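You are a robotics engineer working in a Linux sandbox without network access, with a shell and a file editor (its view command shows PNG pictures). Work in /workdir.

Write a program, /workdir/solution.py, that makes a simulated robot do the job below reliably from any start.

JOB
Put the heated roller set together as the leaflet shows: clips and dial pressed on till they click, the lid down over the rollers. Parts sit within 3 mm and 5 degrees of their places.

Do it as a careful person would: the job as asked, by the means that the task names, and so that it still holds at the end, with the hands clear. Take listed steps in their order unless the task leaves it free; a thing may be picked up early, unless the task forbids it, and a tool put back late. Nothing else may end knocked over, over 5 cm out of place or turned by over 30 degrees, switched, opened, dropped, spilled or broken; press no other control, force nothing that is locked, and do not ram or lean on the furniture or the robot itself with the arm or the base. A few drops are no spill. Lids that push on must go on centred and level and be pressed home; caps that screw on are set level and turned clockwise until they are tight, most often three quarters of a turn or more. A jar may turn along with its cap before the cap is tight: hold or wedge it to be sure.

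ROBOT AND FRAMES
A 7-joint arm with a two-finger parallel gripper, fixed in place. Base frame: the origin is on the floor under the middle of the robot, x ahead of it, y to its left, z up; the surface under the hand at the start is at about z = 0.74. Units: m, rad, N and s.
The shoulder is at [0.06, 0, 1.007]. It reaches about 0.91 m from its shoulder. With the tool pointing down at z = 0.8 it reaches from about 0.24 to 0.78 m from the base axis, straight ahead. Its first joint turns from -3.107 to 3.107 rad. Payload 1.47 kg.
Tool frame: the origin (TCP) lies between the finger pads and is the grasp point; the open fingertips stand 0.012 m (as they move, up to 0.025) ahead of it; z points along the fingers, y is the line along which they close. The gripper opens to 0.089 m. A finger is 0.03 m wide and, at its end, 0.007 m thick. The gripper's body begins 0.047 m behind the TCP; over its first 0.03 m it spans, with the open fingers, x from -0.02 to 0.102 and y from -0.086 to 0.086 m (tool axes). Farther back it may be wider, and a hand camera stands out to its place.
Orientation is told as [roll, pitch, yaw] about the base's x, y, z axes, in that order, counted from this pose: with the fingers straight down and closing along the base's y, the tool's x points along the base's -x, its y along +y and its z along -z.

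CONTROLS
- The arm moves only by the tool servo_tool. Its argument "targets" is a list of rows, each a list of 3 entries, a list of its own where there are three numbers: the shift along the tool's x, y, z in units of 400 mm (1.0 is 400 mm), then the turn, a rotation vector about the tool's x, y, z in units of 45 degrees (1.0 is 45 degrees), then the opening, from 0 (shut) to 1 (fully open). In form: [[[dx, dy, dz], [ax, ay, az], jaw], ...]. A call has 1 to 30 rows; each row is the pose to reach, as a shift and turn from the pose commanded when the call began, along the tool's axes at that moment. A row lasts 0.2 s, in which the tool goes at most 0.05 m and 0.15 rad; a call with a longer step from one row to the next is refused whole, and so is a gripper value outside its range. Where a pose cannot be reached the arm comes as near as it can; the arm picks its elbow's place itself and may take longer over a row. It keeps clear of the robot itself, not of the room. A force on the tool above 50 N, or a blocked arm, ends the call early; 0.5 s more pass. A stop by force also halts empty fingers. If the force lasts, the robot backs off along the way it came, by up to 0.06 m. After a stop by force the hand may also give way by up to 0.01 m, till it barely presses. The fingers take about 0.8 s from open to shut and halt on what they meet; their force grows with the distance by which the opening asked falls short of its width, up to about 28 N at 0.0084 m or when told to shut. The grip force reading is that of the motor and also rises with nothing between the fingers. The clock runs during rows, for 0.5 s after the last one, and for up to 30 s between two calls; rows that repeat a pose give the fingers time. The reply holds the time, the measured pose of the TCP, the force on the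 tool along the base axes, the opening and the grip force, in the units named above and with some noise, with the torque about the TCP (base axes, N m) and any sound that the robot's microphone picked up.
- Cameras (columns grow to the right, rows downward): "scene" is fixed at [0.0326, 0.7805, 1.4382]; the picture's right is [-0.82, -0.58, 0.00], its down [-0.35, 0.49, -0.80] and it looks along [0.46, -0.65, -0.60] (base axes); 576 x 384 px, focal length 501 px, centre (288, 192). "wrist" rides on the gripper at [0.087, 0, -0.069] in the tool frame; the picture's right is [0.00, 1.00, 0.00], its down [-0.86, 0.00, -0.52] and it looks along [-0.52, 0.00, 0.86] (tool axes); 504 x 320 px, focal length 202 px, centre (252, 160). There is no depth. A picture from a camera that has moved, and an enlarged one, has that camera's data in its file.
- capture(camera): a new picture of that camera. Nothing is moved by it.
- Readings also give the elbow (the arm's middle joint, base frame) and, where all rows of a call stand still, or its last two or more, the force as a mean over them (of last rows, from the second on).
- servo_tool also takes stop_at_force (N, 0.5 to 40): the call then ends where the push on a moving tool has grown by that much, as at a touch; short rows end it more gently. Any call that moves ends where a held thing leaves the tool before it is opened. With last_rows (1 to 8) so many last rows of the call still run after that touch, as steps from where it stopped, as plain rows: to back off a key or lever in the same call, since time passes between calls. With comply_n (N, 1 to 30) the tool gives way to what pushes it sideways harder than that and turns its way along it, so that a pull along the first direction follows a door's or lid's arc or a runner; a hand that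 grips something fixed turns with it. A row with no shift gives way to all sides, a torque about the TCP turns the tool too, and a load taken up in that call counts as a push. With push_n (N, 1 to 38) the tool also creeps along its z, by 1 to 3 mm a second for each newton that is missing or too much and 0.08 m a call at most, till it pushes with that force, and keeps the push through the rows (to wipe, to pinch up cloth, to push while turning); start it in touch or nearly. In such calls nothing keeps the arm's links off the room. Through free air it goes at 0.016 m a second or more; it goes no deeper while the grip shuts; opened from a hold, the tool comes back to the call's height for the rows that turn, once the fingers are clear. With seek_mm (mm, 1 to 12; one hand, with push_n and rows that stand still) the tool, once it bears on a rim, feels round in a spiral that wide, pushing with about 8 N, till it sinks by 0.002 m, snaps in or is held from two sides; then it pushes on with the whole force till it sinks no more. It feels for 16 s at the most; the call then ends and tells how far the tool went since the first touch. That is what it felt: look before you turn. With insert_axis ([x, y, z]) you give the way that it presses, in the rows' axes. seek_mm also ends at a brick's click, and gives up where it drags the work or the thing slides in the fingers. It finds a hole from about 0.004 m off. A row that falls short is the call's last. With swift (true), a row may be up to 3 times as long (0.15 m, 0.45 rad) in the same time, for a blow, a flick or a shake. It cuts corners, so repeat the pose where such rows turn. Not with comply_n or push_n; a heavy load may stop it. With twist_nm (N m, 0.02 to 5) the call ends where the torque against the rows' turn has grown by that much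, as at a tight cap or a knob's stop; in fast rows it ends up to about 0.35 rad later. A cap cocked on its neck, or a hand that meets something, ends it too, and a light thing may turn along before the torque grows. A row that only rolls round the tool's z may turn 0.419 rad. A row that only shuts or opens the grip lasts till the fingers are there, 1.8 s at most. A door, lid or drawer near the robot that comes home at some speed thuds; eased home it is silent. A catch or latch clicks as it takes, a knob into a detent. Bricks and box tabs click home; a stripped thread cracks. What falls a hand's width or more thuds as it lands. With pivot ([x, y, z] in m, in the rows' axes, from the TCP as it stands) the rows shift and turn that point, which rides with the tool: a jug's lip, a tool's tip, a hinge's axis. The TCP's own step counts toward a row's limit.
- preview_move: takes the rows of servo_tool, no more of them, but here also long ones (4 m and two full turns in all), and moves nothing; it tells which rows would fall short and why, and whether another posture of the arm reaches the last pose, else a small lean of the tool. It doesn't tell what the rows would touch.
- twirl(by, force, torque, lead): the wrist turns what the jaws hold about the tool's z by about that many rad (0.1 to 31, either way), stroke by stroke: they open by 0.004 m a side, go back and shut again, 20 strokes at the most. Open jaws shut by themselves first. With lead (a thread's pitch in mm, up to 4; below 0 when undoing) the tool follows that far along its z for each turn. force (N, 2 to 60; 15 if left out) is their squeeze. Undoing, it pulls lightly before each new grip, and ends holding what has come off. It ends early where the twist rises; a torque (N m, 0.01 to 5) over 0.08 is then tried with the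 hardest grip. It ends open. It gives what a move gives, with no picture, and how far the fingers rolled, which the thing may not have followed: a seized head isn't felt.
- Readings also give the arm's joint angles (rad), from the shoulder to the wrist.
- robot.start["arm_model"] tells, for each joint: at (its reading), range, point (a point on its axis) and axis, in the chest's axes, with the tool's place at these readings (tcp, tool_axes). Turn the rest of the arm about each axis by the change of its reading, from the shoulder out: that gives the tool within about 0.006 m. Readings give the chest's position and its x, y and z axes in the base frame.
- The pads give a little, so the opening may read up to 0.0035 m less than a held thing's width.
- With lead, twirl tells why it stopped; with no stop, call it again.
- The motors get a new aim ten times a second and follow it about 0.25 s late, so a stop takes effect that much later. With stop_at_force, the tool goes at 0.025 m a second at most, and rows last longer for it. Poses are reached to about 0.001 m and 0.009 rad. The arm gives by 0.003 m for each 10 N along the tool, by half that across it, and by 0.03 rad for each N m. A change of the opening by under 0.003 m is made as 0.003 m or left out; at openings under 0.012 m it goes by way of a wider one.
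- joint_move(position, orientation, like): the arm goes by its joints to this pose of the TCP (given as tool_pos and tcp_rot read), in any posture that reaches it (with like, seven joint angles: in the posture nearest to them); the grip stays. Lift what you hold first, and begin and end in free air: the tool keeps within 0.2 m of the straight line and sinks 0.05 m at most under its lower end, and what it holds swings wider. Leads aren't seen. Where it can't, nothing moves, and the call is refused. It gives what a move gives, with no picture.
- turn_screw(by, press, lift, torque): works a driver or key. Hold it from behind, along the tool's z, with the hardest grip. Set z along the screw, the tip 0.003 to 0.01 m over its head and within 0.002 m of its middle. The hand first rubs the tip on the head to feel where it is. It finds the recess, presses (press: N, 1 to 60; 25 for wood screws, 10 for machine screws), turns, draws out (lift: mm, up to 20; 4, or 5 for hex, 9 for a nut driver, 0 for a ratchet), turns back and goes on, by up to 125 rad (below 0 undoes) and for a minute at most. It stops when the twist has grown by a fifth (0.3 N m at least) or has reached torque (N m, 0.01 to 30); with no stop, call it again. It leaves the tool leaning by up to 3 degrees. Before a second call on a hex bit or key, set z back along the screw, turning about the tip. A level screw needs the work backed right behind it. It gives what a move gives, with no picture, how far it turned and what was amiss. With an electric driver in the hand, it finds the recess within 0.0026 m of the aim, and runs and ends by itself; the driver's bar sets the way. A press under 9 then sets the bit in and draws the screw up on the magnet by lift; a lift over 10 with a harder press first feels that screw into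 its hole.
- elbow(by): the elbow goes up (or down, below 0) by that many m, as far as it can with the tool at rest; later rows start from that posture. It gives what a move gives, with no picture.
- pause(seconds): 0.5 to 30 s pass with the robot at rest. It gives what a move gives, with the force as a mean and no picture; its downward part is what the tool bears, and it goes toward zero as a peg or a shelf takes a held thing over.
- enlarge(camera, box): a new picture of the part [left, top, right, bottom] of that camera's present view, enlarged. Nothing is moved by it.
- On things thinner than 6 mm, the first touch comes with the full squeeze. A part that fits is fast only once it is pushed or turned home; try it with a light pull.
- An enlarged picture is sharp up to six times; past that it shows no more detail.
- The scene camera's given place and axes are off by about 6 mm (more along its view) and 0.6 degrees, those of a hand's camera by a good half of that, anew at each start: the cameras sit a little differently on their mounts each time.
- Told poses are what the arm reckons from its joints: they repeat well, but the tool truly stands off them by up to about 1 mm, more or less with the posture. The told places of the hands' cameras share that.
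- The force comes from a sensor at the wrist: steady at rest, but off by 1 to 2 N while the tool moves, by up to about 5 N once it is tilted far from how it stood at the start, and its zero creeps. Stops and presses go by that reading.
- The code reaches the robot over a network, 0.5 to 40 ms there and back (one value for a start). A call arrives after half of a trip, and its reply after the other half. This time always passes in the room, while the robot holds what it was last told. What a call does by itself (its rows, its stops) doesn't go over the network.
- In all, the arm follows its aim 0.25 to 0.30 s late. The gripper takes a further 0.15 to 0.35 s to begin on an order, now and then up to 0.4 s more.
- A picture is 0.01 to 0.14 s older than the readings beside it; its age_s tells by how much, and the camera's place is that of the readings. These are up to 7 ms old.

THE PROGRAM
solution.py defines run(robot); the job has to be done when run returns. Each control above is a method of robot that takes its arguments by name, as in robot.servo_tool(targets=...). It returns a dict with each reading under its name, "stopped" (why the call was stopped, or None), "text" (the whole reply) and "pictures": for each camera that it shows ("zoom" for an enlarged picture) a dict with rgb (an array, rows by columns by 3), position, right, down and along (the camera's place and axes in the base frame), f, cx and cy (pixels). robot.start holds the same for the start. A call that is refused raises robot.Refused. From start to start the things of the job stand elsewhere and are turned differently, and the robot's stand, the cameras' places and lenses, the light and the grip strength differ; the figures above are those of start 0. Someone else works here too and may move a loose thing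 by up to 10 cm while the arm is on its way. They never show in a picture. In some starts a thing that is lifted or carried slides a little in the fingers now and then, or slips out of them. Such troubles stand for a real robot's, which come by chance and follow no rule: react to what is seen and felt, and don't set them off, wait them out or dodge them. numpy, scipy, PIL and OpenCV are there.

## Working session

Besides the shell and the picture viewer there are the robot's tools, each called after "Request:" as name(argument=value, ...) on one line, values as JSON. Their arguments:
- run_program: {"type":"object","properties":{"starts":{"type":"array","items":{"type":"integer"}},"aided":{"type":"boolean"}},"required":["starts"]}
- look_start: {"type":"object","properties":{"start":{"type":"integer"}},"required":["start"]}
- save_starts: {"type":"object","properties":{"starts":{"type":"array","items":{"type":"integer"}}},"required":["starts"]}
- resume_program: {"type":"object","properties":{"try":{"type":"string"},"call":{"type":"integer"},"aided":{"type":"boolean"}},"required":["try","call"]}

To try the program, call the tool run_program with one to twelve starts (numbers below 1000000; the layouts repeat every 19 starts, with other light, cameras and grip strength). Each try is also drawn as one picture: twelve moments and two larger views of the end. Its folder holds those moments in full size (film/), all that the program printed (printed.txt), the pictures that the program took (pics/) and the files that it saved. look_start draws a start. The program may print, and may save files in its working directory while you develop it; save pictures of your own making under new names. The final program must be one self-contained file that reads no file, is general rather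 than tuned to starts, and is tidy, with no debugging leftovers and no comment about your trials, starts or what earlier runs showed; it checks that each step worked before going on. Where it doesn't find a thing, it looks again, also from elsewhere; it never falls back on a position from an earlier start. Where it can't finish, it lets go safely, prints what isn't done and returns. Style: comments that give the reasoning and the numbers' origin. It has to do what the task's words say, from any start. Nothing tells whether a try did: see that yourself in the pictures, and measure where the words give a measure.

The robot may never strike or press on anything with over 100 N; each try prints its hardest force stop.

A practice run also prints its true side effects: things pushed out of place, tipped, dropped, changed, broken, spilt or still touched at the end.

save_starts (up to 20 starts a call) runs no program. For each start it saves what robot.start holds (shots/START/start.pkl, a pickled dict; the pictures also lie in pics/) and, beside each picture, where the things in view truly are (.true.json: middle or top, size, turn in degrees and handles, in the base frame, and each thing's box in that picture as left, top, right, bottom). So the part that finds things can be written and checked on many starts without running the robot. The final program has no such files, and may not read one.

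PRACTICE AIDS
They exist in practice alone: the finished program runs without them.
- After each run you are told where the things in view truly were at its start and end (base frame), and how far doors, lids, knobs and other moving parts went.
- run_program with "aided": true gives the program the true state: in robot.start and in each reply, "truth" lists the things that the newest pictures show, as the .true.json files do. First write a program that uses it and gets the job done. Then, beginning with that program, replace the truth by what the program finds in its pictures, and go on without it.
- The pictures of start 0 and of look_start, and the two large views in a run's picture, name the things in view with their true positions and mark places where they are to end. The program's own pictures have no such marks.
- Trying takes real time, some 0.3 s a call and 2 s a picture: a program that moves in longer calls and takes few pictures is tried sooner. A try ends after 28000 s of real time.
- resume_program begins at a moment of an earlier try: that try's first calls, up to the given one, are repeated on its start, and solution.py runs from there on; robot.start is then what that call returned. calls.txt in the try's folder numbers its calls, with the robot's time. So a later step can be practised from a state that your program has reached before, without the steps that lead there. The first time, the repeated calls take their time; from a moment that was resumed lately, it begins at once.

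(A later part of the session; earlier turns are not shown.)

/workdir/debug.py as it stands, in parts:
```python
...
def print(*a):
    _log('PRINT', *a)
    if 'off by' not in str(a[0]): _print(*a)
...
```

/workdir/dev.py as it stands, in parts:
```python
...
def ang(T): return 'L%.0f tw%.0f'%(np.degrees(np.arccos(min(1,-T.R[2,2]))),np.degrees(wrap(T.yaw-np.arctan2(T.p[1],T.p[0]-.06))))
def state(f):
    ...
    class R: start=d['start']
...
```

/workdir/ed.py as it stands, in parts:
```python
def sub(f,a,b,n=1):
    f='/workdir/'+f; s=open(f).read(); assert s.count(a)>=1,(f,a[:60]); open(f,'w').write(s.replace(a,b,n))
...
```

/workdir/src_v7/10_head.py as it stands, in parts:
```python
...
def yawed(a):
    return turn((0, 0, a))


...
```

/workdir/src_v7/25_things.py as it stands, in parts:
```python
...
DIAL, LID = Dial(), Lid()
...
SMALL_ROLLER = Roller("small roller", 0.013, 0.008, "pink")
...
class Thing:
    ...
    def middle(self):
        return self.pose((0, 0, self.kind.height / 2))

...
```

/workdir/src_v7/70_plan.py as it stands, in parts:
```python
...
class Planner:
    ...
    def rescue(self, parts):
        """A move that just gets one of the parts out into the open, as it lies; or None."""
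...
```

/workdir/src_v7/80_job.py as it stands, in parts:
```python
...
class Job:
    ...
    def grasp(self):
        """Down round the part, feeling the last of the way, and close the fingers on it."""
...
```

```bash
cd /workdir && cat src/70_plan.py
```

```text
# ---------------------------------------------------------------- choosing grasps

Grasp = collections.namedtuple("Grasp", "tool width cost")          # tool: its pose in the part's frame
Goal = collections.namedtuple("Goal", "pose seat cost")             # without a seat: a stop on the table
Move = collections.namedtuple("Move", "cost part grasp opening goal release")
ROOM = ((0.004, 0), (0.0015, 0), (0.001, 0.006))    # gap kept round the hand; how far loose parts may be brushed


def pinch(frame, lean, width, depth, cost=0.0, most=0.007):
    """A grasp that closes along the frame's y, leans toward its x and has the pads' lowest edge depth under its
    origin. Leaning pads reach down with a corner, so that corner is brought nearer to the origin, by up to most."""
    R = tool_axes(0, lean)
    x = np.clip(-PAD_HALF * lean / rad(45), -most, most)
    point = (0, 0, (PAD_HALF - abs(x)) * np.sin(abs(lean)) - depth)
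    return Grasp(frame @ Pose(point - R @ (x, 0, fingertip(width)), R), width, cost)


def grasps(part):
    """Flat pads hold a round wall at any lean about the line along which they close."""
    kind = part.kind
    if part.stance:
        end = Pose() if part.stance > 0 else kind.over
        depth = min(0.024, kind.height - kind.wall[0] - 0.0035)     # the pads end 3.5 mm over what is below
        turns = [(a, 0) for a in range(0, 360, 15)]
        if isinstance(kind, Clip):              # the wall goes on for 39 degrees past its widest line
            turns = [(side + a, (a / 35) ** 4) for side in (0, 180) for a in (0, -15, 15, -28, 28, -38, 38)]
        for (a, cost), lean in itertools.product(turns, (0, 10, 20, 30, 40, 50, -15, -30, -40)):
            yield pinch(end @ Pose((0, 0, kind.height), yawed(rad(a + 90))), rad(lean), 2 * kind.radius, depth, cost)
        return
    axis = part.pose.R[:, 2]
    side = unit(np.cross(UP, axis))
    depth = min(0.012, part.middle[2] - part.corners()[:, 2].min() - 0.0025)
    walled = not isinstance(kind, Clip) or abs(side @ part.pose.R[:, 1]) < np.cos(HALF_GAP)     # on both sides
    for way, (lift, cost) in itertools.product((1, -1), ((0, 0), (0.004, 1))):      # less deep, if the floor is uneven
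        along = part.pose.inv() @ Pose(part.middle, np.c_[way * axis, way * side, np.cross(axis, side)])
        for lean, shift in itertools.product((0, 15, 25, 30, 35, 45, 50, 55, 60), (0, -0.007, 0.007)):
            for sign in (1, -1)[:1 + bool(lean)] if walled else ():
                yield pinch(along @ Pose((shift, 0, 0)), rad(sign * lean), 2 * kind.radius, depth - lift,
                            cost + 30 * abs(shift), 0.02)
        if isinstance(kind, Clip):              # by its two ends
            for lean in (0, 15, 30, 40, -15, -30):
                yield pinch(along @ Pose(R=yawed(rad(90))), rad(lean), kind.height, depth - lift, cost + 0.3)


def odd_grasps(part, count=12000):
    """Any hold at all, for a part that has fallen where the usual ones have no room. The pads may cover as little
    as 4 mm of a wall or of a clip's end faces, and may be 10 degrees askew: a light part turns to suit them."""
    kind, rng = part.kind, np.random.default_rng(0)
    for _ in range(count):
        if isinstance(kind, Clip) and rng.random() < 0.5:
            point = yawed(rng.uniform(-1, 1) * (kind.half_arc - 0.3)) @ (0, kind.radius - 0.0013, kind.height / 2)
            closing, width = UP, kind.height
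        else:
            point = UP * rng.uniform(kind.wall[0] + 0.004, kind.wall[1] - 0.004)
            closing, width = yawed(rng.uniform(-1, 1) * (kind.half_arc - np.pi / 2))[0], 2 * kind.radius
        y = unit(closing * rng.choice((-1, 1)) + rng.uniform(-0.12, 0.12, 3))
        down = part.pose.R.T @ np.r_[rng.normal(0, 0.5, 2), -1]
        z = unit(down - (down @ y) * y)
        R, x, depth = np.c_[np.cross(y, z), y, z], rng.uniform(-0.012, 0.012), rng.uniform(0.004, 0.012)
        yield Grasp(Pose(point - R @ (x, 0, fingertip(width) - depth), R), width, 60 * (abs(x) + 0.012 - depth))


class Planner:
    """Finds the next move: straight to a seat, or by way of the table where no one grasp serves both ends."""

    def __init__(self, scene):
        self.scene, self.kin = scene, scene.arm.kin
        self.failed = []                        # tool poses over places where it went wrong; others are tried first
        self.margin, self.brush = ROOM[-1]
        self.checked = {}                       # the same poses come up again and again in one search

    def tiers(self):
        """Runs a search with less and less room round the hand, till the caller has what it needs."""
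        for self.margin, self.brush in ROOM:
            self.checked = {}
            yield

    def strain(self, tools):
        """How awkward each of a stack of tool poses is: by its lean, the wrist's twist and the arm's stretch."""
        lean, wrist = np.arccos(np.minimum(-tools.R[:, 2, 2], 1)), self.kin.wrist(tools)
        twist = wrap(tools.yaw - np.arctan2(wrist[:, 1], wrist[:, 0]))
        stretch = np.maximum(0, np.abs(self.kin.stretch(tools) - 0.43) - 0.15)
        cost = 0.5 * ((lean / rad(45)) ** 2 + (twist / rad(120)) ** 4 + (stretch / 0.05) ** 2)
        for bad in self.failed:
            cost += 2 * (np.hypot(*(tools.p - bad.p).T[:2]) < 0.03) * ((tools.R * bad.R).sum((1, 2)) > 2.85)
        return np.where((lean < rad(66)) & self.kin.reaches(tools), cost, np.inf)

    def opening(self, tool, width, spare):
        key = tuple(np.r_[tool.p, tool.R.ravel(), width].round(4))
        if key not in self.checked:
            self.checked[key] = self.widest_opening(tool, width, spare)
        return self.checked[key]

    def widest_opening(self, tool, width, spare):
        """The widest useful opening at which the hand has room in this pose, or None. The joints keep 0.1 rad
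        more than they need, as the true pose will differ a little."""
        for opening in (width + 0.014, width + 0.007):
            fixed, loose = self.scene.clearance(hand_at(tool, opening), spare)
            if fixed > self.margin and loose > self.margin - self.brush:
                q = self.kin.solve(tool, 0.3)
                if q is None or self.kin.solve(self.scene.arm.hover(tool), 0.3) is None:
                    return None
                elbow, wrist = self.kin.forward(q)[1][[3, 5]]
                forearm = wrist + np.outer((0, 0.05, 0.10, 0.15), unit(elbow - wrist))[:, None] + 0.06 * BALL
                return opening if min(self.scene.clearance(forearm.reshape(-1, 3), spare)) > 0.005 else None
        return None

    def still_fits(self, part, tool, width):
        """Whether a planned grasp has any room left, now that the part has been measured."""
        fixed, loose = self.scene.clearance(hand_at(tool, width + 0.007), part.middle)
        return fixed > 0 and loose > -0.008 and self.kin.solve(tool) is not None

    def move(self, part, goals, held=None, holds=grasps):
        """The cheapest move of this part to one of the goals, or None; held is the grasp, if it has one already."""
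        goals = [goal._replace(pose=goal.pose @ twin) for goal in goals for twin in part.kind.twins]
        ends, end_costs = stack([goal.pose for goal in goals]), [goal.cost for goal in goals]
        options = [held] if held else list(holds(part))
        costs = [0] if held else self.strain(part.pose @ stack([g.tool for g in options])) + [g.cost for g in options]
        best = Move(np.inf, *[None] * 5)
        for cost, grasp in sorted(zip(costs, options), key=lambda option: option[0]):
            if cost >= best.cost:
                break
            totals = cost + self.strain(ends @ grasp.tool) + end_costs
            better = [k for k in np.argsort(totals)[:None if held else 10] if totals[k] < best.cost - 0.05]
            opening = better and (1 if held else self.opening(part.pose @ grasp.tool, grasp.width, part.middle))
            for k in better if opening else ():
                release = self.opening(goals[k].pose @ grasp.tool, grasp.width, Thing(part.kind, goals[k].pose).middle)
                if release:
                    tight = 0.3 * (opening < grasp.width + 0.01)
                    if totals[k] + tight < best.cost:
                        best = Move(totals[k] + tight, part, grasp, opening, goals[k], release)
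                    break
        return best if best.part else None

    def stops(self, kind, stance, onward):
        """Poses of that stance on the table from which the part can go on to one of the onward goals."""
        things = [Thing(kind, pose.shifted(spot))
                  for spot in self.scene.free_spots() for pose in attitudes(kind, 45, (0, 180))]
        moves = [self.move(thing, onward) for thing in things if thing.stance == stance and kind is not LID]
        return [Goal(move.part.pose, None, move.cost + 0.7 + 5 * self.scene.ground.exposure(move.part.middle))
                for move in moves if move]

    def next_move(self, parts, seats):
        """One grasp turns a part by a right angle at most, so the way back from a seat leads over a stop on its
        foot, one lying and one on its head. Each stop counts as much as an awkward pose. Room is better than none,
        and loose parts are brushed aside only when nothing else is left."""
        for _ in self.tiers():
            goals = {part.kind: [Goal(self.scene.warmer @ seat.pose, seat, 0)
                                 for seat in seats if seat.takes(part.kind)] for part in parts}
            moves = [self.move(part, goals[part.kind]) for part in parts]
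            for count, stance in enumerate((1, 0, -1), 1):
                if any(move and move.cost < 1.5 * count for move in moves):
                    break
                stops = {kind: self.stops(kind, stance, onward) for kind, onward in goals.items()}
                goals = {kind: onward + stops[kind] for kind, onward in goals.items()}
                moves += [self.move(part, stops[part.kind]) for part in parts]
            if any(moves):
                return min(filter(None, moves), key=lambda move: move.cost)
        return self.rescue(parts)

    def rescue(self, parts):
        """A move that just gets one of the parts out into the open, as it lies; or None."""
        for part in (part for _ in self.tiers() for part in parts):
            resting = Pose(-np.r_[part.middle[:2], part.corners()[:, 2].min()]) @ part.pose
            goals = [Goal(Pose(spot, yawed(a)) @ resting, None, 0)
                     for spot in self.scene.free_spots() for a in rad(np.arange(0, 360, 45))]
            if move := part.kind is not LID and self.move(part, goals, holds=odd_grasps):
                return move
        return None

    def parking(self, part, grasp):
        """A move to the table for a part that is in the fingers already, or back to where it was; or None.
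        Laid down at any roll, a clip finds its rest by itself. At the worst the fingers point straight down,
        and it is let go however it hangs in them."""
        goals = [Goal(part.pose, None, 2)] * (part.kind is LID or not self.scene.on_warmer(part))
        hanging = Pose(R=tool_axes(0, 0)) @ grasp.tool.inv()
        hanging = hanging.raised(max(fingertip(grasp.width) + 0.004, -hanging(part.kind.corners)[:, 2].min()))
        for spot in self.scene.free_spots() * (part.kind is not LID):
            goals += [Goal(pose.shifted(spot), None, 2 * (pose.R[2, 2] < 0.9) + 2 * abs(pose.R[2, 0]))
                      for pose in attitudes(part.kind, 30, range(0, 360, 15))] + [Goal(hanging.shifted(spot), None, 10)]
        for _ in self.tiers():
            if move := self.move(part, goals, grasp):
                return move
        return None
```

```bash
cd /workdir && cat src/80_job.py
```

```text
# ---------------------------------------------------------------- the job

class Job:
    def __init__(self, robot):
        self.arm = Arm(robot)
        self.eye = Eye(self.arm)
        self.scene = Scene(self.arm, self.eye)
        self.planner = Planner(self.scene)
        self.move = None                        # the move under way
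        self.moves_left = 100                   # twice what it takes if every clip has to be turned over

    # ---- close looks

    def refit(self, guesses, view, others=(), **leeway):
        """The best fit from some guesses, each tried by its colour's border first and by edges alone."""
        kind, expected = guesses[0].kind, guesses[0].pose
        masks = [colour_masks(view, self.scene.white)[kind.colour]] if kind.colour else None
        if kind is LID:                         # its top has a double edge, which is easily matched one off
            guesses = guesses + [Thing(LID, expected.raised(by)) for by in (-0.005, 0.005)]
        found = []
        for guess in guesses:
            for reaches in ((0.007, 0.005, 0.003, 0.0015, 0.001, 0.0006), (0.002, 0.0015, 0.001, 0.0006)):
                thing = fit(guess, [view], reaches=reaches, others=others, masks=masks, expected=expected, **leeway)
                if kind is DIAL and (thing := point_dial(thing, [view])).quality:
                    thing = fit(thing, [view], reaches=(0.001, 0.0006, 0.0006), others=others, **leeway)
                found.append(thing)
        best = max(found, key=lambda thing: thing.quality)
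        if isinstance(kind, Clip) and best.quality < 0.75:      # with its gap anywhere, 0.7 of a clip's outline fits
            least = 20 if best.stance or rocks(best) else 140   # from above, an arch fits a slight roll as well as none
            rolled = [fit(Thing(kind, best.pose @ Pose(R=yawed(roll))), [view], (0.003,) * 3 + (0.1,) * 3,
                          (0.003, 0.002, 0.0015, 0.001, 0.0006), others)
                      for roll in rad(np.arange(least, 361 - least, 20))]
            better = [t for t in rolled if t.quality > best.quality + 0.12 and t.support > 1.15 * best.support]
            best = max(better or [best], key=lambda thing: thing.support * thing.quality)
        return best

    def look_at(self, part, view=None):
        """Measure a part from close by; it may have been moved since it was last seen."""
        view = view or self.eye.close(np.vstack([cube(corner, 0.012) for corner in part.corners()]))
        others = [thing for thing in self.scene.loose + self.scene.seated()
                  if np.linalg.norm(thing.middle - part.middle) > 0.001]
        seen = self.refit([part], view, others, **leeway(part, 0.004, 0.15))
        if seen.quality < 0.45:
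            raise Trouble(f"the {part.kind.name} is not where it was")
        return seen

    def look_in_hand(self):
        """Measure how the part sits in the fingers. The pads centre it and square it, but let it slide along them,
        turn about their closing line and roll about its own axis."""
        arm = self.arm
        self.check_grip()
        view = self.eye.close(arm.pose(np.vstack([cube(corner, 0.008) for corner in arm.held.corners()])))
        part, closing = Thing(arm.held.kind, arm.pose @ arm.held.pose), arm.pose.R[:, 1]
        along = part.pose.R[:, 2] if abs(part.pose.R[:, 2] @ closing) < 0.7 else part.pose.R[:, 1]
        across = unit(np.cross(closing, along))
        guesses = [Thing(part.kind, part.pose.raised(-sag)) for sag in (0, 0.006)]
        seen = self.refit(guesses, view, spread=(0.001, 0.003, 0.003, 0.1, 0.15, 0.015),
                          axes=np.c_[closing, np.cross(across, closing), across])
        if seen.quality < 0.4:
            raise Trouble(f"the {part.kind.name} does not sit in the fingers as it should")
        arm.held = Thing(part.kind, arm.pose.inv() @ seen.pose)

    def look_at_warmer(self, seat):
        """Measure the warmer round a seat. The same camera has just measured the part from the same place, so
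        the errors of arm and camera drop out between the two."""
        arm, scene = self.arm, self.scene
        half = (0.13, 0.08, 0) if seat.kind is LID else (0.07, 0.07, 0)
        view = self.eye.close(scene.warmer(cube((*seat.pose.p[:2], 0.07), half)))
        seen = fit(Thing(scene.assembly(), scene.warmer), [view], (0.003, 0.003, 0.001, 1e-4, 1e-4, 0.02),
                   (0.004, 0.002, 0.0015, 0.001), [Thing(arm.held.kind, arm.pose @ arm.held.pose)])
        if seen.quality < 0.45:
            raise Trouble("the warmer is not where it was")
        scene.warmer = seen.pose

    # ---- taking and setting down

    def check_grip(self):
        if self.arm.opening < self.move.grasp.width - 0.006:
            self.arm.drop()

    def size_up(self):
        """Go over the move's part and look at it. False if, as it truly lies, the planned grasp does not suit."""
        arm, move, loose = self.arm, self.move, self.scene.loose
        arm.travel(arm.hover(move.part.pose @ move.grasp.tool), jaw=FULL_OPENING)
        part = self.look_at(move.part)
        self.move = move._replace(part=part)
        loose[:] = [part if thing is move.part else thing for thing in loose]
        turned = np.linalg.norm(turn_of(part.pose.R @ move.part.pose.R.T)) > rad(12)
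        return not turned and self.planner.still_fits(part, part.pose @ move.grasp.tool, move.grasp.width)

    def grasp(self):
        """Down round the part, feeling the last of the way, and close the fingers on it."""
        arm, move, part = self.arm, self.move, self.move.part
        tool = part.pose @ move.grasp.tool
        over_it = part.corners()[:, 2].max() + 0.008 - hand_at(tool, move.opening)[:, 2].min()
        arm.lower(tool.raised(over_it + 0.012 * self.scene.on_warmer(part)), jaw=move.opening)
        if not arm.feel(tool, 6) and arm.pose.p[2] > tool.p[2] + 0.004:
            raise Trouble(f"the fingers met something on the way to the {part.kind.name}")
        held = Thing(part.kind, arm.pose.inv() @ part.pose)
        arm.grip(0)
        if abs(arm.opening - move.grasp.width) > 0.005:
            arm.grip(max(arm.opening + 0.008, move.opening))
            raise Trouble(f"the fingers did not close on the {part.kind.name} alone")
        arm.held = Thing(part.kind, held.pose.shifted((0, -held.middle[1] * (part.kind is not LID), 0)))

    def roller_follows(self, roller):
        """Draw the clip up by 35 mm, which would leave its roller on the post even if it came along; see if it does."""
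        arm, lift = self.arm, 0.035
        arm.move(arm.kin.drawn_in(arm.aim.raised(lift)), 0.005)
        view = self.eye.close(cube(roller.middle + lift / 2 * UP, (0.03, 0.03, 0.055)))
        spread, clip = (0.002, 0.002, 0.003, 0.03, 0.03, 1e-4), Thing(arm.held.kind, arm.pose @ arm.held.pose)
        stays, follows = (fit(Thing(roller.kind, roller.pose.raised(by)), [view], spread, (0.003, 0.002, 0.001), [clip])
                          for by in (0, lift))
        return follows.quality > stays.quality

    def take(self):
        """Pick the move's part up. False if it has to be planned anew."""
        arm, scene = self.arm, self.scene
        if not self.size_up():
            return False
        self.grasp()
        part, grasped = self.move.part, arm.aim
        scene.loose.remove(part)
        arm.relief = None if part.kind is LID else scene.relief()
        for roller in scene.seated():
            inside = isinstance(roller.kind, Roller) and np.linalg.norm(roller.middle - part.middle) < 0.01
            if inside and self.roller_follows(roller):
                arm.feel(grasped, 6)
                self.let_go(self.move.opening, part.pose)
                self.planner.failed.append(grasped)
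                return False
        if scene.on_warmer(part):               # gently, out from between the rollers
            arm.move(arm.kin.drawn_in(grasped.raised(0.06)), 0.005)
        arm.rise()
        self.check_grip()
        return True

    def carry(self):
        """Over the goal; there, see how the part sits. If it has turned much, or shifted so that the hand has no
        room, it goes to the table instead."""
        arm, goal = self.arm, self.move.goal
        arm.travel(arm.hover(goal.pose @ arm.held.pose.inv()))
        self.look_in_hand()
        tool = goal.pose @ arm.held.pose.inv()
        turned = np.linalg.norm(turn_of(arm.pose.R.T @ tool.R)) > rad(35)
        if turned or not self.planner.still_fits(Thing(arm.held.kind, goal.pose), tool, self.move.grasp.width):
            self.divert()

    def divert(self):
        """Carry the part to wherever it can be put down as it is held."""
        arm = self.arm
        move = self.planner.parking(self.move.part, self.move.grasp._replace(tool=arm.held.pose.inv()))
        if move is None:
            raise Trouble(f"there is no place to put the {arm.held.kind.name} down")
        self.move = move
        arm.travel(arm.hover(move.goal.pose @ move.grasp.tool))

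    def let_go(self, opening, pose=None):
        """Open and rise. What was held counts as loose, at that pose, till it is known to be seated."""
        if pose:
            self.scene.add(Thing(self.arm.held.kind, pose))
        self.arm.held = None
        self.arm.grip(opening)
        self.arm.rise()

    def set_down(self):
        """Onto the table or a board, by touch."""
        arm, pose = self.arm, self.move.goal.pose
        tool = pose @ arm.held.pose.inv()
        arm.lower(tool.raised(0.016))
        self.check_grip()
        arm.feel(tool.raised(-0.008), 3)
        self.let_go(self.move.release, pose)

    def free_hand(self):
        self.arm.relief = None
        self.arm.rise()
        if self.arm.held:
            self.divert()
            self.set_down()

    # ---- seating

    def slide_on(self, seat, twin):
        """Bring the part down toward its seat, and return the tool's pose for that. A part that stops over 4 mm
        short has caught on a rim, and is drawn back if feeling round does not help; but a clip that is 12 mm or
        more onto its roller is cocked, and would take the roller along."""
        arm = self.arm
        depth = seat.mouth - seat.pose.p[2]
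        for _ in range(3):
            self.look_at_warmer(seat)
            tool = self.scene.warmer @ seat.pose @ twin @ arm.held.pose.inv()
            arm.lower(tool.raised(depth + 0.006))
            self.check_grip()
            arm.feel(tool.raised(-0.004), 8)
            if arm.pose.p[2] > tool.p[2] + 0.004:
                tool = Pose((*arm.seek(), tool.p[2]), tool.R)
            self.check_grip()
            if arm.pose.p[2] < tool.p[2] + (depth - 0.012 if isinstance(seat.kind, Clip) else 0.004):
                return tool
            arm.rise()
            self.look_in_hand()
        raise Trouble(f"the {seat.kind.name} does not go on")

    def plan(self, part, goal):
        for _ in self.planner.tiers():
            self.move = self.planner.move(part, [goal])
            if self.move:
                return
        raise Trouble(f"there is no room to work on the {part.kind.name}")

    def press_with_fingertips(self, seat):
        """A part slides in the fingers at 15 to 20 N, which may be too little for the click: push on its top.
        On a clip's thin wall the tips only stay if they squeeze the roller, and slide down it."""
        arm, kind = self.arm, seat.kind
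        part = Thing(kind, self.scene.warmer @ seat.pose)
        self.plan(part, Goal(part.pose, seat, 0))
        R = (part.pose @ self.move.grasp.tool).R
        width = 0 if kind is DIAL else 2 * kind.radius - 0.0058
        corner = -np.sign(R[2, 0]) * (PAD_HALF - 0.003) * (abs(R[2, 0]) > 0.1)      # leaning pads touch with that
        home = Pose(part.pose((0, 0, kind.height)) - R @ (corner, 0, fingertip(width)), R)
        arm.travel(arm.hover(home), jaw=width and width + 0.008)
        arm.lower(home.raised(0.022))
        arm.feel(home.raised(0.004), 6)
        if width:
            arm.grip(width - 0.003)
        arm.push(home.raised(-0.002), 28)
        self.let_go(width and width + 0.008)

    def seat(self):
        """A clip clicks at 13 to 16 N and the dial at 18 to 20 N. What does not is taken off again, and a clip
        is then tried with its other end down."""
        arm, scene, seat, kind = self.arm, self.scene, self.move.goal.seat, self.move.part.kind
        twin = (scene.warmer @ seat.pose).inv() @ self.move.goal.pose
        arm.clicked = False
        tool = self.slide_on(seat, twin)
        cocked = arm.pose.p[2] >= tool.p[2] + 0.004             # such a clip drops down when it is let go
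        force = arm.push(tool, 22) if seat.clicks and not cocked else 0
        if kind is DIAL and arm.clicked:        # a clip cannot be tried so, as its roller sits loosely
            arm.clicked = arm.is_fast() and arm.clicked
        pose = scene.warmer @ seat.pose
        self.let_go(self.move.release, pose @ twin)
        if seat.clicks and not arm.clicked and (kind is DIAL or force < 20):
            self.press_with_fingertips(seat)
        part = scene.loose.pop()
        if not seat.clicks:
            seen = self.look_at(part)
            if np.linalg.norm(seen.middle - part.middle) > 0.0025:
                return scene.add(seen)
        elif not arm.clicked:
            return scene.add(part if kind is DIAL else Thing(seat.kind.tried, pose @ kind.over))
        scene.filled.append(seat)

    def square(self, seat):
        """Turn the dial or a clip if it is off by over 2 of the 5 degrees allowed; a clip's roller turns with it on
        the post. True if it was square as it stood."""
        arm, scene = self.arm, self.scene
        part = Thing(seat.kind, scene.warmer @ seat.pose)
        part = self.look_at(part, scene.look_down_on(seat)) if seat.kind is DIAL else scene.inspect_post(seat)
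        if part is None:
            raise Trouble(f"a {seat.kind.name} is not on its roller")
        angle = wrap(part.pose.yaw - scene.warmer.yaw)
        if abs(angle) < rad(2):
            return True
        self.plan(part, Goal(scene.warmer @ seat.pose, seat, 0))
        self.size_up()
        self.grasp()
        axis, arm.held, arm.clicked = Pose((arm.pose @ arm.held.pose).p), None, True
        arm.move(axis @ Pose(R=yawed(-angle)) @ axis.inv() @ arm.aim, rest=1)
        self.let_go(self.move.release)
        if not arm.clicked:
            scene.filled.remove(seat)
            raise Trouble(f"the {seat.kind.name} has come loose")
        return False

    def uncover(self):
        """A lid that has fallen on the warmer may have turned clips, and is in the way: it goes back to its board."""
        lids = [part for part in self.scene.loose if part.kind is LID]
        if not lids:
            raise Trouble("the lid is not to be seen")
        if self.scene.on_warmer(lids[0]):
            self.plan(lids[0], Goal(self.scene.lid_place, None, 0))
            if not self.take():
                raise Trouble("the lid does not lie as it seemed")
            self.carry()
            self.set_down()

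    def square_all(self):
        """Till one whole round finds nothing to turn: turning one part might brush the next."""
        for _ in range(4):
            self.scene.locate_warmer()
            if all([self.square(seat) for seat in self.scene.filled[:] if seat.clicks]):
                return
        raise Trouble("the dial and the clips do not stay square")

    # ---- the whole

    def work(self):
        """Go on from the present state; any Trouble leads back here, to a fresh look at the table."""
        scene = self.scene
        self.free_hand()
        scene.survey()
        for step in STEPS:
            if step[0].kind is LID:
                self.uncover()
                self.square_all()
            while seats := [seat for seat in step if seat not in scene.filled]:
                parts = [part for part in scene.loose if any(seat.takes(part.kind) for seat in seats)]
                self.moves_left -= 1
                self.move = self.planner.next_move([part for part in parts if scene.on_warmer(part)] or parts, seats)
                if self.move is None or self.moves_left < 0:
                    raise Trouble(f"no {seats[0].kind.name} can be brought to its place")
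                if self.take():
                    self.carry()
                    self.seat() if self.move.goal.seat else self.set_down()

    def leave(self):
        """Empty the hand and take it well away from the things."""
        self.free_hand()
        self.arm.travel(Pose((0.40, 0, self.arm.table + 0.33), tool_axes(0, 0)))


def run(robot):
    job, setbacks = Job(robot), 0
    troubles = (Trouble, robot.Refused, ValueError, IndexError)     # the last two: pictures with nothing to measure
    while setbacks < 12:                        # in a row, with no part seated between them
        seated = len(job.scene.filled)
        try:
            job.work()
            break
        except troubles as trouble:
            print(f"Looking again: {trouble}.")
            job.planner.failed.append(job.arm.target)
            setbacks = 1 if len(job.scene.filled) > seated else setbacks + 1
    try:
        job.leave()
    except troubles as trouble:
        print(f"The hand is not clear: {trouble}.")
    left = collections.Counter(seat.kind.name for step in STEPS for seat in step if seat not in job.scene.filled)
    print("Not done; not in place: " + ", ".join(f"{n} x {name}" for name, n in left.items()) if left else "Done.")
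```

```bash
cd /workdir && grep -n "^class Roller" -A32 src/25_things.py; cat ed.py
```

```text
128:class Roller(Kind):
129-    def __init__(self, name, radius, disc, colour):
130-        super().__init__(name, [(radius, 0, 0.058), (radius - 0.002, 0, 0.060), (radius + 0.003, 0, FLANGE)],
131-                         [arc(disc, 0.060), arc(radius - 0.002, 0.060), arc(radius, 0.058), arc(radius, FLANGE)])
132-        self.colour, self.wall = colour, (FLANGE, 0.058)
133-        self.pieces = [np.vstack([ring(radius, FLANGE), ring(radius, 0.058), ring(radius - 0.002, 0.060)])]
134-        self.corners = np.vstack(self.pieces + [ring(radius + 0.003, 0)])
135-        self.twins = [Pose(R=yawed(a)) for a in rad(np.arange(0, 360, 15))]
136-        self.disc = ring(disc, 0.060)           # white, so it is no part of the coloured silhouette
137-        self.crown = ring((disc + radius) / 2, 0.059)       # the coloured ring round it
138-
139-
140-class Clip(Kind):
141-    """Its two ends look alike, but it clicks with only one of them down. Till one end has been tried, either will
142-    do; after that the clip is of the kind .tried, whose frame has the other end for its foot."""
143-
144-    def __init__(self, name, radius, colour):
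145-        length, inner = 0.044, radius - 0.0026
146-        self.half_arc = half = np.pi - HALF_GAP
147-        lips = [(s * r * np.sin(half), r * np.cos(half)) for s in (-1, 1) for r in (inner, radius)]
148-        super().__init__(name, [(radius, 0, length)],
149-                         [arc(r, z, half) for r in (inner, radius) for z in (0, length)]
150-                         + [segment((x, y, 0), (x, y, length)) for x, y in lips])
151-        self.colour, self.wall = colour, (0, length)
152-        a = np.linspace(-half, half, 13)
153-        self.pieces = [np.array([(r * np.sin(b), r * np.cos(b), z) for b in a[k:k + 2] for r in (inner, radius)
154-                                 for z in (0, length)]) for k in range(12)]
155-        self.tried = copy.copy(self)
156-        self.twins = [Pose(), self.over]
157-
158-    def hides(self, points, eye):
159-        hidden = np.zeros(len(points), bool)
160-        for radius in (self.radius - 0.0004, self.radius - 0.0022):
def sub(f,a,b,n=1):
    f='/workdir/'+f; s=open(f).read(); assert s.count(a)>=1,(f,a[:60]); open(f,'w').write(s.replace(a,b,n))
def between(f,a,b,new):
    f='/workdir/'+f; s=open(f).read(); i=s.index(a); j=s.index(b,i) if b else len(s); open(f,'w').write(s[:i]+new+s[j:])
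```

```bash
cd /workdir && python3 - <<'E'
from ed import *
sub('src/70_plan.py','''    as 4 mm of a wall or of a clip's end faces, and may be 10 degrees askew: a light part turns to suit them."""''',
'''    as 4 mm of a wall or of the end faces, and may be 10 degrees askew: a light part turns to suit them."""''')
sub('src/70_plan.py','''        if isinstance(kind, Clip) and rng.random() < 0.5:
            point = yawed(rng.uniform(-1, 1) * (kind.half_arc - 0.3)) @ (0, kind.radius - 0.0013, kind.height / 2)
''','''        if kind is not DIAL and rng.random() < 0.5:
            off_axis = kind.radius - 0.0013 if isinstance(kind, Clip) else 0.004        # a clip has only its wall
            point = yawed(rng.uniform(-1, 1) * (kind.half_arc - 0.3)) @ (0, off_axis, kind.height / 2)
''')
E
./build.sh && cat > t_r2.py <<'E'
from dev import *
import time
job=state('runs/033_start92/m0338.pkl'); sc=job.scene; pl=job.planner
parts=[p for p in sc.loose if p.kind is SMALL_ROLLER]
t=time.time()
m=pl.rescue(parts)
print(time.time()-t, m and (m.cost, m.grasp.width, m.opening, ang(m.part.pose@m.grasp.tool), m.goal.pose.p))
E
timeout 500 python3 t_r2.py; grep -n "half_arc" src/25_things.py | head
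```

```text
2352 solution.py
15.052419185638428 (np.float64(0.8608364938009102), 0.06, 0.074, 'L4 tw14', array([0.4726, 0.049 , 0.7569]))
87:    half_arc = np.pi
110:                if abs(a) <= self.half_arc:
146:        self.half_arc = half = np.pi - HALF_GAP
164:                           & (np.abs(np.arctan2(x, y)) < self.half_arc - 0.02))
```

```bash
cd /workdir && cat > t_r2.py <<'E'
from dev import *
job=state('runs/033_start92/m0338.pkl'); sc=job.scene; pl=job.planner
for p in sc.loose: print(p.kind.name, p.middle.round(3), p.pose.R[:,2].round(2))
print([s.kind.name for s in sc.filled])
E
timeout 500 python3 t_r2.py; ls runs/033_start92/*.pkl | tail -8; tail -5 runs/033_start92/calls.txt; sed -n 336,340p runs/033_start92/calls.txt | cut -c1-200; cat resume.txt 2>/dev/null; grep -n "resume" debug.py
```

```text
lid [0.75  0.247 0.798] [-0.01  0.01  1.  ]
small clip [ 0.388 -0.308  0.751] [ 0.61  0.79 -0.  ]
small clip [ 0.68  -0.369  0.759] [ 0.8   0.6  -0.01]
small clip [ 0.645 -0.303  0.758] [ 0.97  0.25 -0.01]
small clip [ 0.706 -0.249  0.758] [ 0.72 -0.7   0.  ]
small roller [ 0.782 -0.084  0.755] [ 0.25 -0.97 -0.06]
large clip [ 0.508 -0.308  0.754] [ 0.98  0.18 -0.  ]
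large clip [ 0.591 -0.351  0.762] [ 0.88  0.47 -0.  ]
large clip [ 0.715 -0.438  0.763] [ 0.21  0.98 -0.01]
['dial', 'large roller', 'large roller', 'large roller', 'small roller', 'small roller', 'small roller']
runs/033_start92/r0199.pkl
runs/033_start92/r0208.pkl
runs/033_start92/r0217.pkl
runs/033_start92/r0222.pkl
runs/033_start92/s0061.pkl
runs/033_start92/s0265.pkl
runs/033_start92/s0301.pkl
runs/033_start92/s0338.pkl
339 463.2 s joint_move
340 465.5 s servo_tool
341 467.1 s joint_move
342 467.1 s capture
343 467.1 s capture
336 431.6 s enlarge
337 431.6 s enlarge
338 431.6 s enlarge
339 463.2 s joint_move
340 465.5 s servo_tool
/workdir/runs/026_start77/m0634.pkl
160:        words = open('/workdir/resume.txt').read().split(); d = _pk.load(open(words[0], 'rb')); _start = dict(d['start']); _start.update({k: v for k, v in robot.start.items() if k not in ('pictures', 'arm_model', 'chest position', 'chest axes')})
```

```bash
cd /workdir && echo /workdir/runs/033_start92/m0338.pkl > resume.txt
```

```text
(no output)
```

Request:
resume_program(try="033_start92", call=338, aided=true)

```text
start 92: the program ran to its end; ended at 2168 s after 1107 calls; force stops 1, the hardest at 54 N; side effects: hr large clip2 on the floor; picture: runs/034_start92/film.png
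truly, at the start (base frame, m): roller warmer middle [0.664, -0.044, 0.786], turned -95.0 degrees; large roller middle [0.565, 0.367, 0.778], turned -39.0 degrees; large roller middle [0.411, 0.079, 0.77], turned -34.0 degrees; large roller middle [0.636, 0.253, 0.778], turned -93.0 degrees; small roller middle [0.478, 0.297, 0.77], turned -174.0 degrees; small roller middle [0.44, 0.162, 0.77], turned 148.0 degrees; small roller middle [0.642, 0.313, 0.778], turned 15.0 degrees; small roller middle [0.815, 0.027, 0.77], turned 117.0 degrees; warmer lid middle [0.751, 0.248, 0.799], turned -93.0 degrees; large roller clip middle [0.509, -0.307, 0.757], turned 100.0 degrees; large roller clip middle [0.592, -0.35, 0.765], turned -62.0 degrees; large roller clip middle [0.717, -0.437, 0.765], turned -12.0 degrees; small roller clip middle [0.388, -0.308, 0.753], turned 143.0 degrees; small roller clip middle [0.708, -0.247, 0.761], turned 46.0 degrees; small roller clip middle [0.681, -0.368, 0.761], turned -53.0 degrees; small roller clip middle [0.646, -0.302, 0.761], turned -76.0 degrees
truly, at the end (base frame, m): roller warmer middle [0.662, -0.045, 0.786], turned -94.0 degrees; large roller middle [0.712, -0.127, 0.816], turned -79.0 degrees; large roller middle [0.725, 0.029, 0.816], turned -55.0 degrees; large roller middle [0.718, -0.049, 0.816], turned -114.0 degrees; small roller middle [0.648, -0.073, 0.816], turned 138.0 degrees; small roller middle [0.653, -0.015, 0.816], turned 126.0 degrees; small roller middle [0.658, 0.043, 0.816], turned 7.0 degrees; small roller middle [0.644, -0.131, 0.816], turned -87.0 degrees; warmer lid middle [0.751, 0.248, 0.799], turned -93.0 degrees; large roller clip middle [0.716, -0.127, 0.812], turned -94.0 degrees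; large roller clip middle [0.722, -0.049, 0.812], turned -94.0 degrees; small roller clip middle [0.646, -0.131, 0.812], turned -94.0 degrees; small roller clip middle [0.661, 0.043, 0.812], turned -95.0 degrees; small roller clip middle [0.655, -0.015, 0.812], turned -94.0 degrees; small roller clip middle [0.651, -0.073, 0.812], turned -95.0 degrees; heat dial middle [0.584, -0.124, 0.788], turned -93.0 degrees
Looking again: the large clip slipped out of the fingers.
Looking again: the large clip slipped out of the fingers.
Looking again: the large clip is not where it was.
Looking again: the arm falls short of the pose.
Looking again: no large clip can be brought to its place.
Looking again: no large clip can be brought to its place.
Looking again: the large clip is not where it was.
Looking again: the large clip is not where it was.
Looking again: the large clip is not where it was.
Looking again: no large clip can be brought to its place.
Looking again: the large clip is not where it was.
Looking again: the large clip is not where it was.
Looking again: no large clip can be brought to its place.
Looking again: the large clip is not where it was.
Looking again: the large clip is not where it was.
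Looking again: the large clip is not where it was.
Not done; not in place: 1 x large clip, 1 x lid
```

```bash
cd /workdir && ls runs/034_start92 | head -30; wc -l runs/034_start92/log.txt; grep -n -i "slip\|trouble\|stop\|short\|MOVE\|thud" runs/034_start92/log.txt | cut -c1-220 | tail -60
```

```text
calls.txt
film
film.png
log.txt
m0000.pkl
m0018.pkl
m0039.pkl
m0060.pkl
m0082.pkl
m0100.pkl
m0127.pkl
m0149.pkl
m0198.pkl
m0216.pkl
m0238.pkl
m0258.pkl
m0281.pkl
m0331.pkl
m0373.pkl
m0390.pkl
m0407.pkl
m0431.pkl
m0459.pkl
m0483.pkl
m0503.pkl
m0576.pkl
m0600.pkl
m0618.pkl
m0635.pkl
m0659.pkl
197 runs/034_start92/log.txt
1:[0] MOVE small roller [ 0.7816 -0.0842  0.7553] st0 cost 0.9 m0.0015 L4 tw14 w0.060 -> table [0.4726 0.049  0.7569] up-0 L4 tw4 23s
6:[18] MOVE small roller [0.48  0.02  0.755] st0 cost 1.1 m0.004 L39 tw-78 w0.026 -> seat [ 0.6441 -0.1318  0.7858] up1 L55 tw-2 0s
13:[39] MOVE small clip [ 0.6449 -0.3029  0.7585] st0 cost 1.7 m0.004 L49 tw42 w0.032 -> table [ 0.472  -0.1     0.7844] up-1 L40 tw-30 4s
18:[60] MOVE small clip [ 0.472  -0.1     0.7624] st-1 cost 0.0 m0.004 L0 tw-31 w0.032 -> seat [ 0.6485 -0.0733  0.8336] up-1 L0 tw3 0s
25:[82] MOVE large clip [ 0.5081 -0.308   0.754 ] st0 cost 1.8 m0.004 L50 tw46 w0.042 -> table [ 0.448  -0.22    0.7844] up-1 L40 tw-58 4s
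30:[100] MOVE large clip [ 0.448  -0.22    0.7624] st-1 cost 0.1 m0.004 L0 tw-60 w0.042 -> seat [ 0.7191 -0.0492  0.834 ] up-1 L0 tw-0 0s
37:[127] MOVE large clip! [ 0.7189 -0.0493  0.812 ] st-1 cost 4.6 m0.004 L0 tw-0 w0.042 -> table [ 0.472  -0.1     0.7844] up-1 L0 tw59 13s
43:[149] MOVE large clip [ 0.5907 -0.3507  0.7623] st0 cost 1.9 m0.004 L50 tw62 w0.042 -> table [ 0.448  -0.208   0.7844] up-1 L40 tw-59 3s
46:[159]   STOPPED stopped in row 9: the held thing left the tool; the commanded pose is now the measured one [0.2, 1.0, -0.5]
47:[159] PRINT Looking again: the large clip slipped out of the fingers.
49:[198] MOVE small clip [ 0.6799 -0.3689  0.7587] st0 cost 2.0 m0.004 L55 tw69 w0.032 -> table [ 0.44   -0.204   0.7844] up-1 L35 tw27 3s
54:[216] MOVE small clip [ 0.44   -0.204   0.7624] st-1 cost 0.0 m0.004 L0 tw28 w0.032 -> seat [ 0.6531 -0.0162  0.8335] up-1 L0 tw-3 0s
61:[238] MOVE small clip [ 0.3874 -0.3088  0.7498] st0 cost 2.2 m0.004 L56 tw-86 w0.032 -> table [ 0.44   -0.204   0.7404] up1 L35 tw27 3s
66:[258] MOVE small clip [ 0.44   -0.204   0.7624] st1 cost 0.0 m0.004 L0 tw28 w0.032 -> seat [ 0.6438 -0.1306  0.7896] up1 L0 tw8 0s
73:[281] MOVE large clip [ 0.524  -0.2757  0.7585] st0 cost 2.6 m0.004 L30 tw-101 w0.042 -> table [0.428  0.256  0.7844] up-1 L60 tw72 2s
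76:[294]   HEARD thud
77:[294]   STOPPED the held thing left the tool; the commanded pose is now the measured one [-0.3, 0.9, -0.6]
78:[294] PRINT Looking again: the large clip slipped out of the fingers.
79:[295]   HEARD thud, thud, thud
81:[331] MOVE large clip [ 0.9101 -0.0791  0.8146] st0 cost 2.5 m0.004 L62 tw36 w0.042 -> table [ 0.452  -0.212   0.7844] up-1 L40 tw-27 2s
85:[373] MOVE small clip [ 0.7063 -0.2487  0.7582] st0 cost 2.8 m0.004 L15 tw-23 w0.032 -> table [0.4644 0.0276 0.7504] up0 L15 tw-47 16s
90:[390] MOVE small clip [0.48   0.012  0.7504] st0 cost 2.1 m0.004 L50 tw-47 w0.032 -> table [ 0.392  -0.316   0.7844] up-1 L40 tw-1 2s
95:[407] MOVE small clip [ 0.392  -0.316   0.7624] st-1 cost 0.0 m0.004 L0 tw-1 w0.032 -> seat [0.6575 0.0417 0.8337] up-1 L0 tw-9 0s
102:[431] MOVE small clip! [0.6574 0.043  0.8116] st-1 cost 3.1 m0.004 L50 tw-9 w0.032 -> table [ 0.3764 -0.3316  0.7563] up0 L40 tw-88 9s
108:[459] MOVE small clip! [ 0.392  -0.316   0.7563] st0 cost 1.1 m0.004 L35 tw88 w0.032 -> seat [0.6574 0.043  0.7896] up1 L55 tw-9 0s
115:[483] MOVE large clip [ 0.7153 -0.438   0.7625] st0 cost 3.7 m0.004 L30 tw22 w0.044 -> table [ 0.4364 -0.2276  0.7535] up0 L31 tw-17 12s
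118:[495]   REFUSED joint_move it found no way there; nothing moved
121:[503] MOVE large clip [ 0.452  -0.212   0.7535] st0 cost 2.0 m0.004 L50 tw74 w0.042 -> table [0.428  0.256  0.7844] up-1 L40 tw53 1s
124:[518]   REFUSED joint_move it found no way there; nothing moved
125:[519]   STOPPED stopped in row 4: the force on the tool passed its limit at 54 N (the readings are from after the stop); the commanded pose is now the measured one [-3.4, -0.4, 4.4]
127:[525] PRINT Looking again: the arm falls short of the pose.
128:[530]   REFUSED joint_move it found no way there; nothing moved
131:[576] MOVE large clip [ 0.3912 -0.3178  0.7622] st1 cost 0.0 m0.004 L1 tw13 w0.042 -> seat [ 0.7183 -0.0503  0.7897] up1 L0 tw-0 0s
139:[600] MOVE large clip! [ 0.4719 -0.1005  0.762 ] st-1 cost 3.9 m0.004 L50 tw58 w0.042 -> table [0.45   0.256  0.7613] up0 L40 tw-33 15s
144:[618] MOVE large clip! [0.428  0.256  0.7613] st0 cost 2.0 m0.004 L50 tw-35 w0.042 -> table [0.48   0.012  0.7404] up1 L40 tw-90 2s
149:[635] MOVE large clip! [0.48   0.012  0.7624] st1 cost 0.1 m0.004 L0 tw73 w0.042 -> seat [ 0.7129 -0.1271  0.7899] up1 L0 tw-8 0s
160:[734] MOVE large clip [ 0.9152 -0.0725  0.8145] st1 cost 1.9 m0.004 L59 tw68 w0.044 -> table [0.4769 0.0294 0.7498] up1 L59 tw13 17s
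164:[778] MOVE large clip [ 0.9147 -0.0723  0.8163] st1 cost 4.6 m0.004 L60 tw67 w0.044 -> table [ 0.4655 -0.0918  0.7485] up1 L60 tw28 23s
168:[819] MOVE large clip [ 0.9155 -0.0751  0.813 ] st1 cost 2.3 m0.004 L57 tw-111 w0.044 -> table [0.4754 0.0116 0.7494] up1 L57 tw-25 19s
174:[896] MOVE large clip [ 0.9114 -0.0728  0.8203] st1 cost 4.5 m0.001 L45 tw35 w0.042 -> table [ 0.4466 -0.2181  0.7426] up1 L45 tw-31 20s
178:[938] MOVE large clip [ 0.9141 -0.0721  0.8172] st1 cost 6.4 m0.0015 L61 tw56 w0.044 -> table [ 0.446  -0.2121  0.7481] up1 L61 tw34 34s
184:[1015] MOVE large clip [ 0.9152 -0.0736  0.8144] st1 cost 3.4 m0.004 L59 tw-116 w0.044 -> table [0.4752 0.0122 0.7491] up1 L59 tw-30 24s
188:[1056] MOVE large clip [ 0.9156 -0.0746  0.8133] st1 cost 4.3 m0.004 L57 tw-112 w0.044 -> table [0.475  0.0116 0.7496] up1 L57 tw-25 26s
192:[1099] MOVE large clip [ 0.9138 -0.0721  0.817 ] st1 cost 5.2 m0.004 L57 tw-119 w0.044 -> table [ 0.4666 -0.1077  0.7492] up1 L57 tw-16 25s
```

View /workdir/runs/034_start92/film.png

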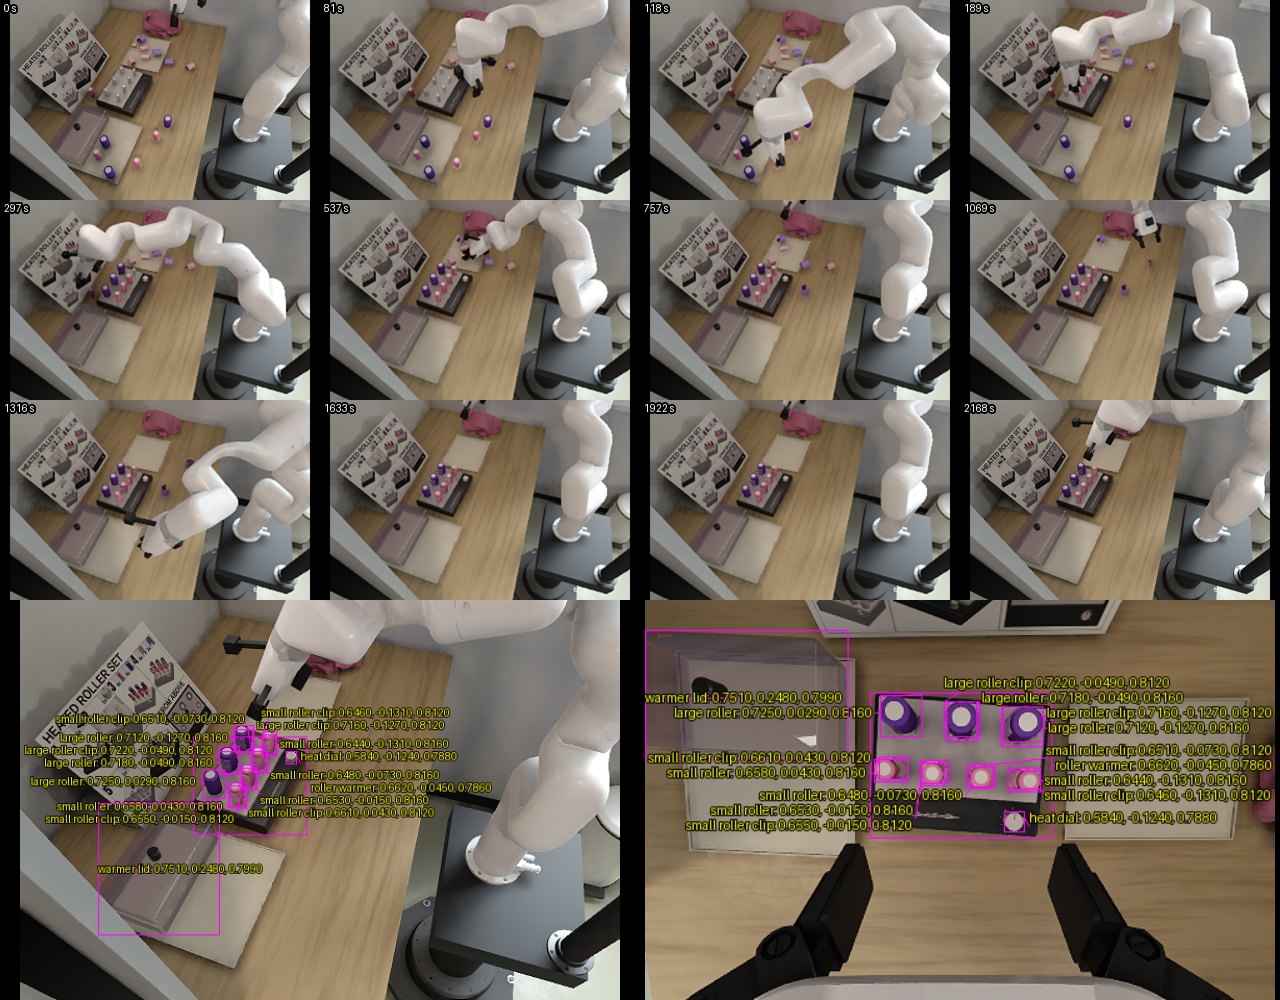

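```bash
cd /workdir && sed -n '73,84p;115,131p' runs/034_start92/log.txt | cut -c1-330; sed -n '619,636p;852,870p' runs/034_start92/calls.txt
```

```text
[281] MOVE large clip [ 0.524  -0.2757  0.7585] st0 cost 2.6 m0.004 L30 tw-101 w0.042 -> table [0.428  0.256  0.7844] up-1 L60 tw72 2s
[285]   look large clip q0.86 [0.3 0.2 0.3]mm [-0.9  0.4  0. ]deg [ 0.5243 -0.2755  0.7587]
[288]   feel 6 free=True off [ 0.5 -0.5 -0.1] F [-0.5  0.7 -0.3] o0.0556 click=True
[294]   HEARD thud
[294]   STOPPED the held thing left the tool; the commanded pose is now the measured one [-0.3, 0.9, -0.6]
[294] PRINT Looking again: the large clip slipped out of the fingers.
[295]   HEARD thud, thud, thud
[331] STOCK missing {} loose 5 table 0.7404 mount [-0.0001  0.001  -0.0115] minq 0.45
[331] MOVE large clip [ 0.9101 -0.0791  0.8146] st0 cost 2.5 m0.004 L62 tw36 w0.042 -> table [ 0.452  -0.212   0.7844] up-1 L40 tw-27 2s
[335]   look large clip q0.30 [-0.3  0.5 -0.3]mm [ 0.2  0.1 -0.9]deg [ 0.9098 -0.0785  0.8143]
[335] PRINT Looking again: the large clip is not where it was.
[373] STOCK missing {} loose 5 table 0.7404 mount [-0.0001  0.001  -0.0115] minq 0.80
[483] MOVE large clip [ 0.7153 -0.438   0.7625] st0 cost 3.7 m0.004 L30 tw22 w0.044 -> table [ 0.4364 -0.2276  0.7535] up0 L31 tw-17 12s
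[487]   look large clip q0.91 [ 0.1  0.5 -1.5]mm [-0.2  0.   0.2]deg [ 0.7154 -0.4375  0.761 ]
[490]   feel 6 free=True off [ 0.   0.1 -0.2] F [-0.3  0.9 -0.6] o0.0581 click=True
[495]   REFUSED joint_move it found no way there; nothing moved
[498]   hand large clip q0.84 [ 0.7 -1.1  0.5]mm [ 0. -0. -0.]deg [ 0.4525 -0.2143  0.7887]
[501]   feel 3 free=False off [ 0.7 -0.7  9.3] F [-0.8  1.2  0.5] o0.0437 click=True
[503] MOVE large clip [ 0.452  -0.212   0.7535] st0 cost 2.0 m0.004 L50 tw74 w0.042 -> table [0.428  0.256  0.7844] up-1 L40 tw53 1s
[510]   look large clip q0.81 [ 0.3 -0.7 -0.1]mm [-0.   0.   0.2]deg [ 0.4523 -0.2127  0.7534]
[513]   feel 6 free=True off [-0.1 -0.2  0.1] F [-0.2  1.  -0.6] o0.0560 click=True
[518]   REFUSED joint_move it found no way there; nothing moved
[519]   STOPPED stopped in row 4: the force on the tool passed its limit at 54 N (the readings are from after the stop); the commanded pose is now the measured one [-3.4, -0.4, 4.4]
[523]   hand large clip q0.98 [-0.6 -0.3  1.2]mm [0.7 0.1 0.1]deg [0.4281 0.2552 0.7978]
[525] PRINT Looking again: the arm falls short of the pose.
[530]   REFUSED joint_move it found no way there; nothing moved
[536]   feel 3 free=False off [ 0.  -0.1  8. ] F [-0.6  1.2  0.7] o0.0416 click=True
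[576] STOCK missing {} loose 4 table 0.7404 mount [-0.0001  0.001  -0.0115] minq 0.78
[576] MOVE large clip [ 0.3912 -0.3178  0.7622] st1 cost 0.0 m0.004 L1 tw13 w0.042 -> seat [ 0.7183 -0.0503  0.7897] up1 L0 tw-0 0s
619 878.3 s servo_tool
620 882.0 s servo_tool
621 887.7 s servo_tool
622 888.7 s pause
623 888.7 s enlarge
624 890.5 s servo_tool
625 891.5 s pause
626 894.2 s servo_tool
627 896.1 s servo_tool
628 897.0 s servo_tool
629 903.6 s servo_tool
630 905.9 s servo_tool
631 907.3 s servo_tool
632 908.9 s joint_move
633 910.2 s servo_tool
634 913.5 s joint_move
635 914.5 s pause
636 914.5 s enlarge
852 1264.4 s servo_tool
853 1270.5 s servo_tool
854 1271.5 s servo_tool
855 1272.7 s servo_tool
856 1273.8 s pause
857 1274.7 s servo_tool
858 1275.7 s pause
859 1275.7 s enlarge
860 1276.9 s servo_tool
861 1277.9 s pause
862 1279.4 s servo_tool
863 1286.2 s servo_tool
864 1289.1 s servo_tool
865 1290.0 s servo_tool
866 1291.0 s servo_tool
867 1292.0 s pause
868 1292.9 s servo_tool
869 1295.0 s servo_tool
870 1296.0 s pause
```

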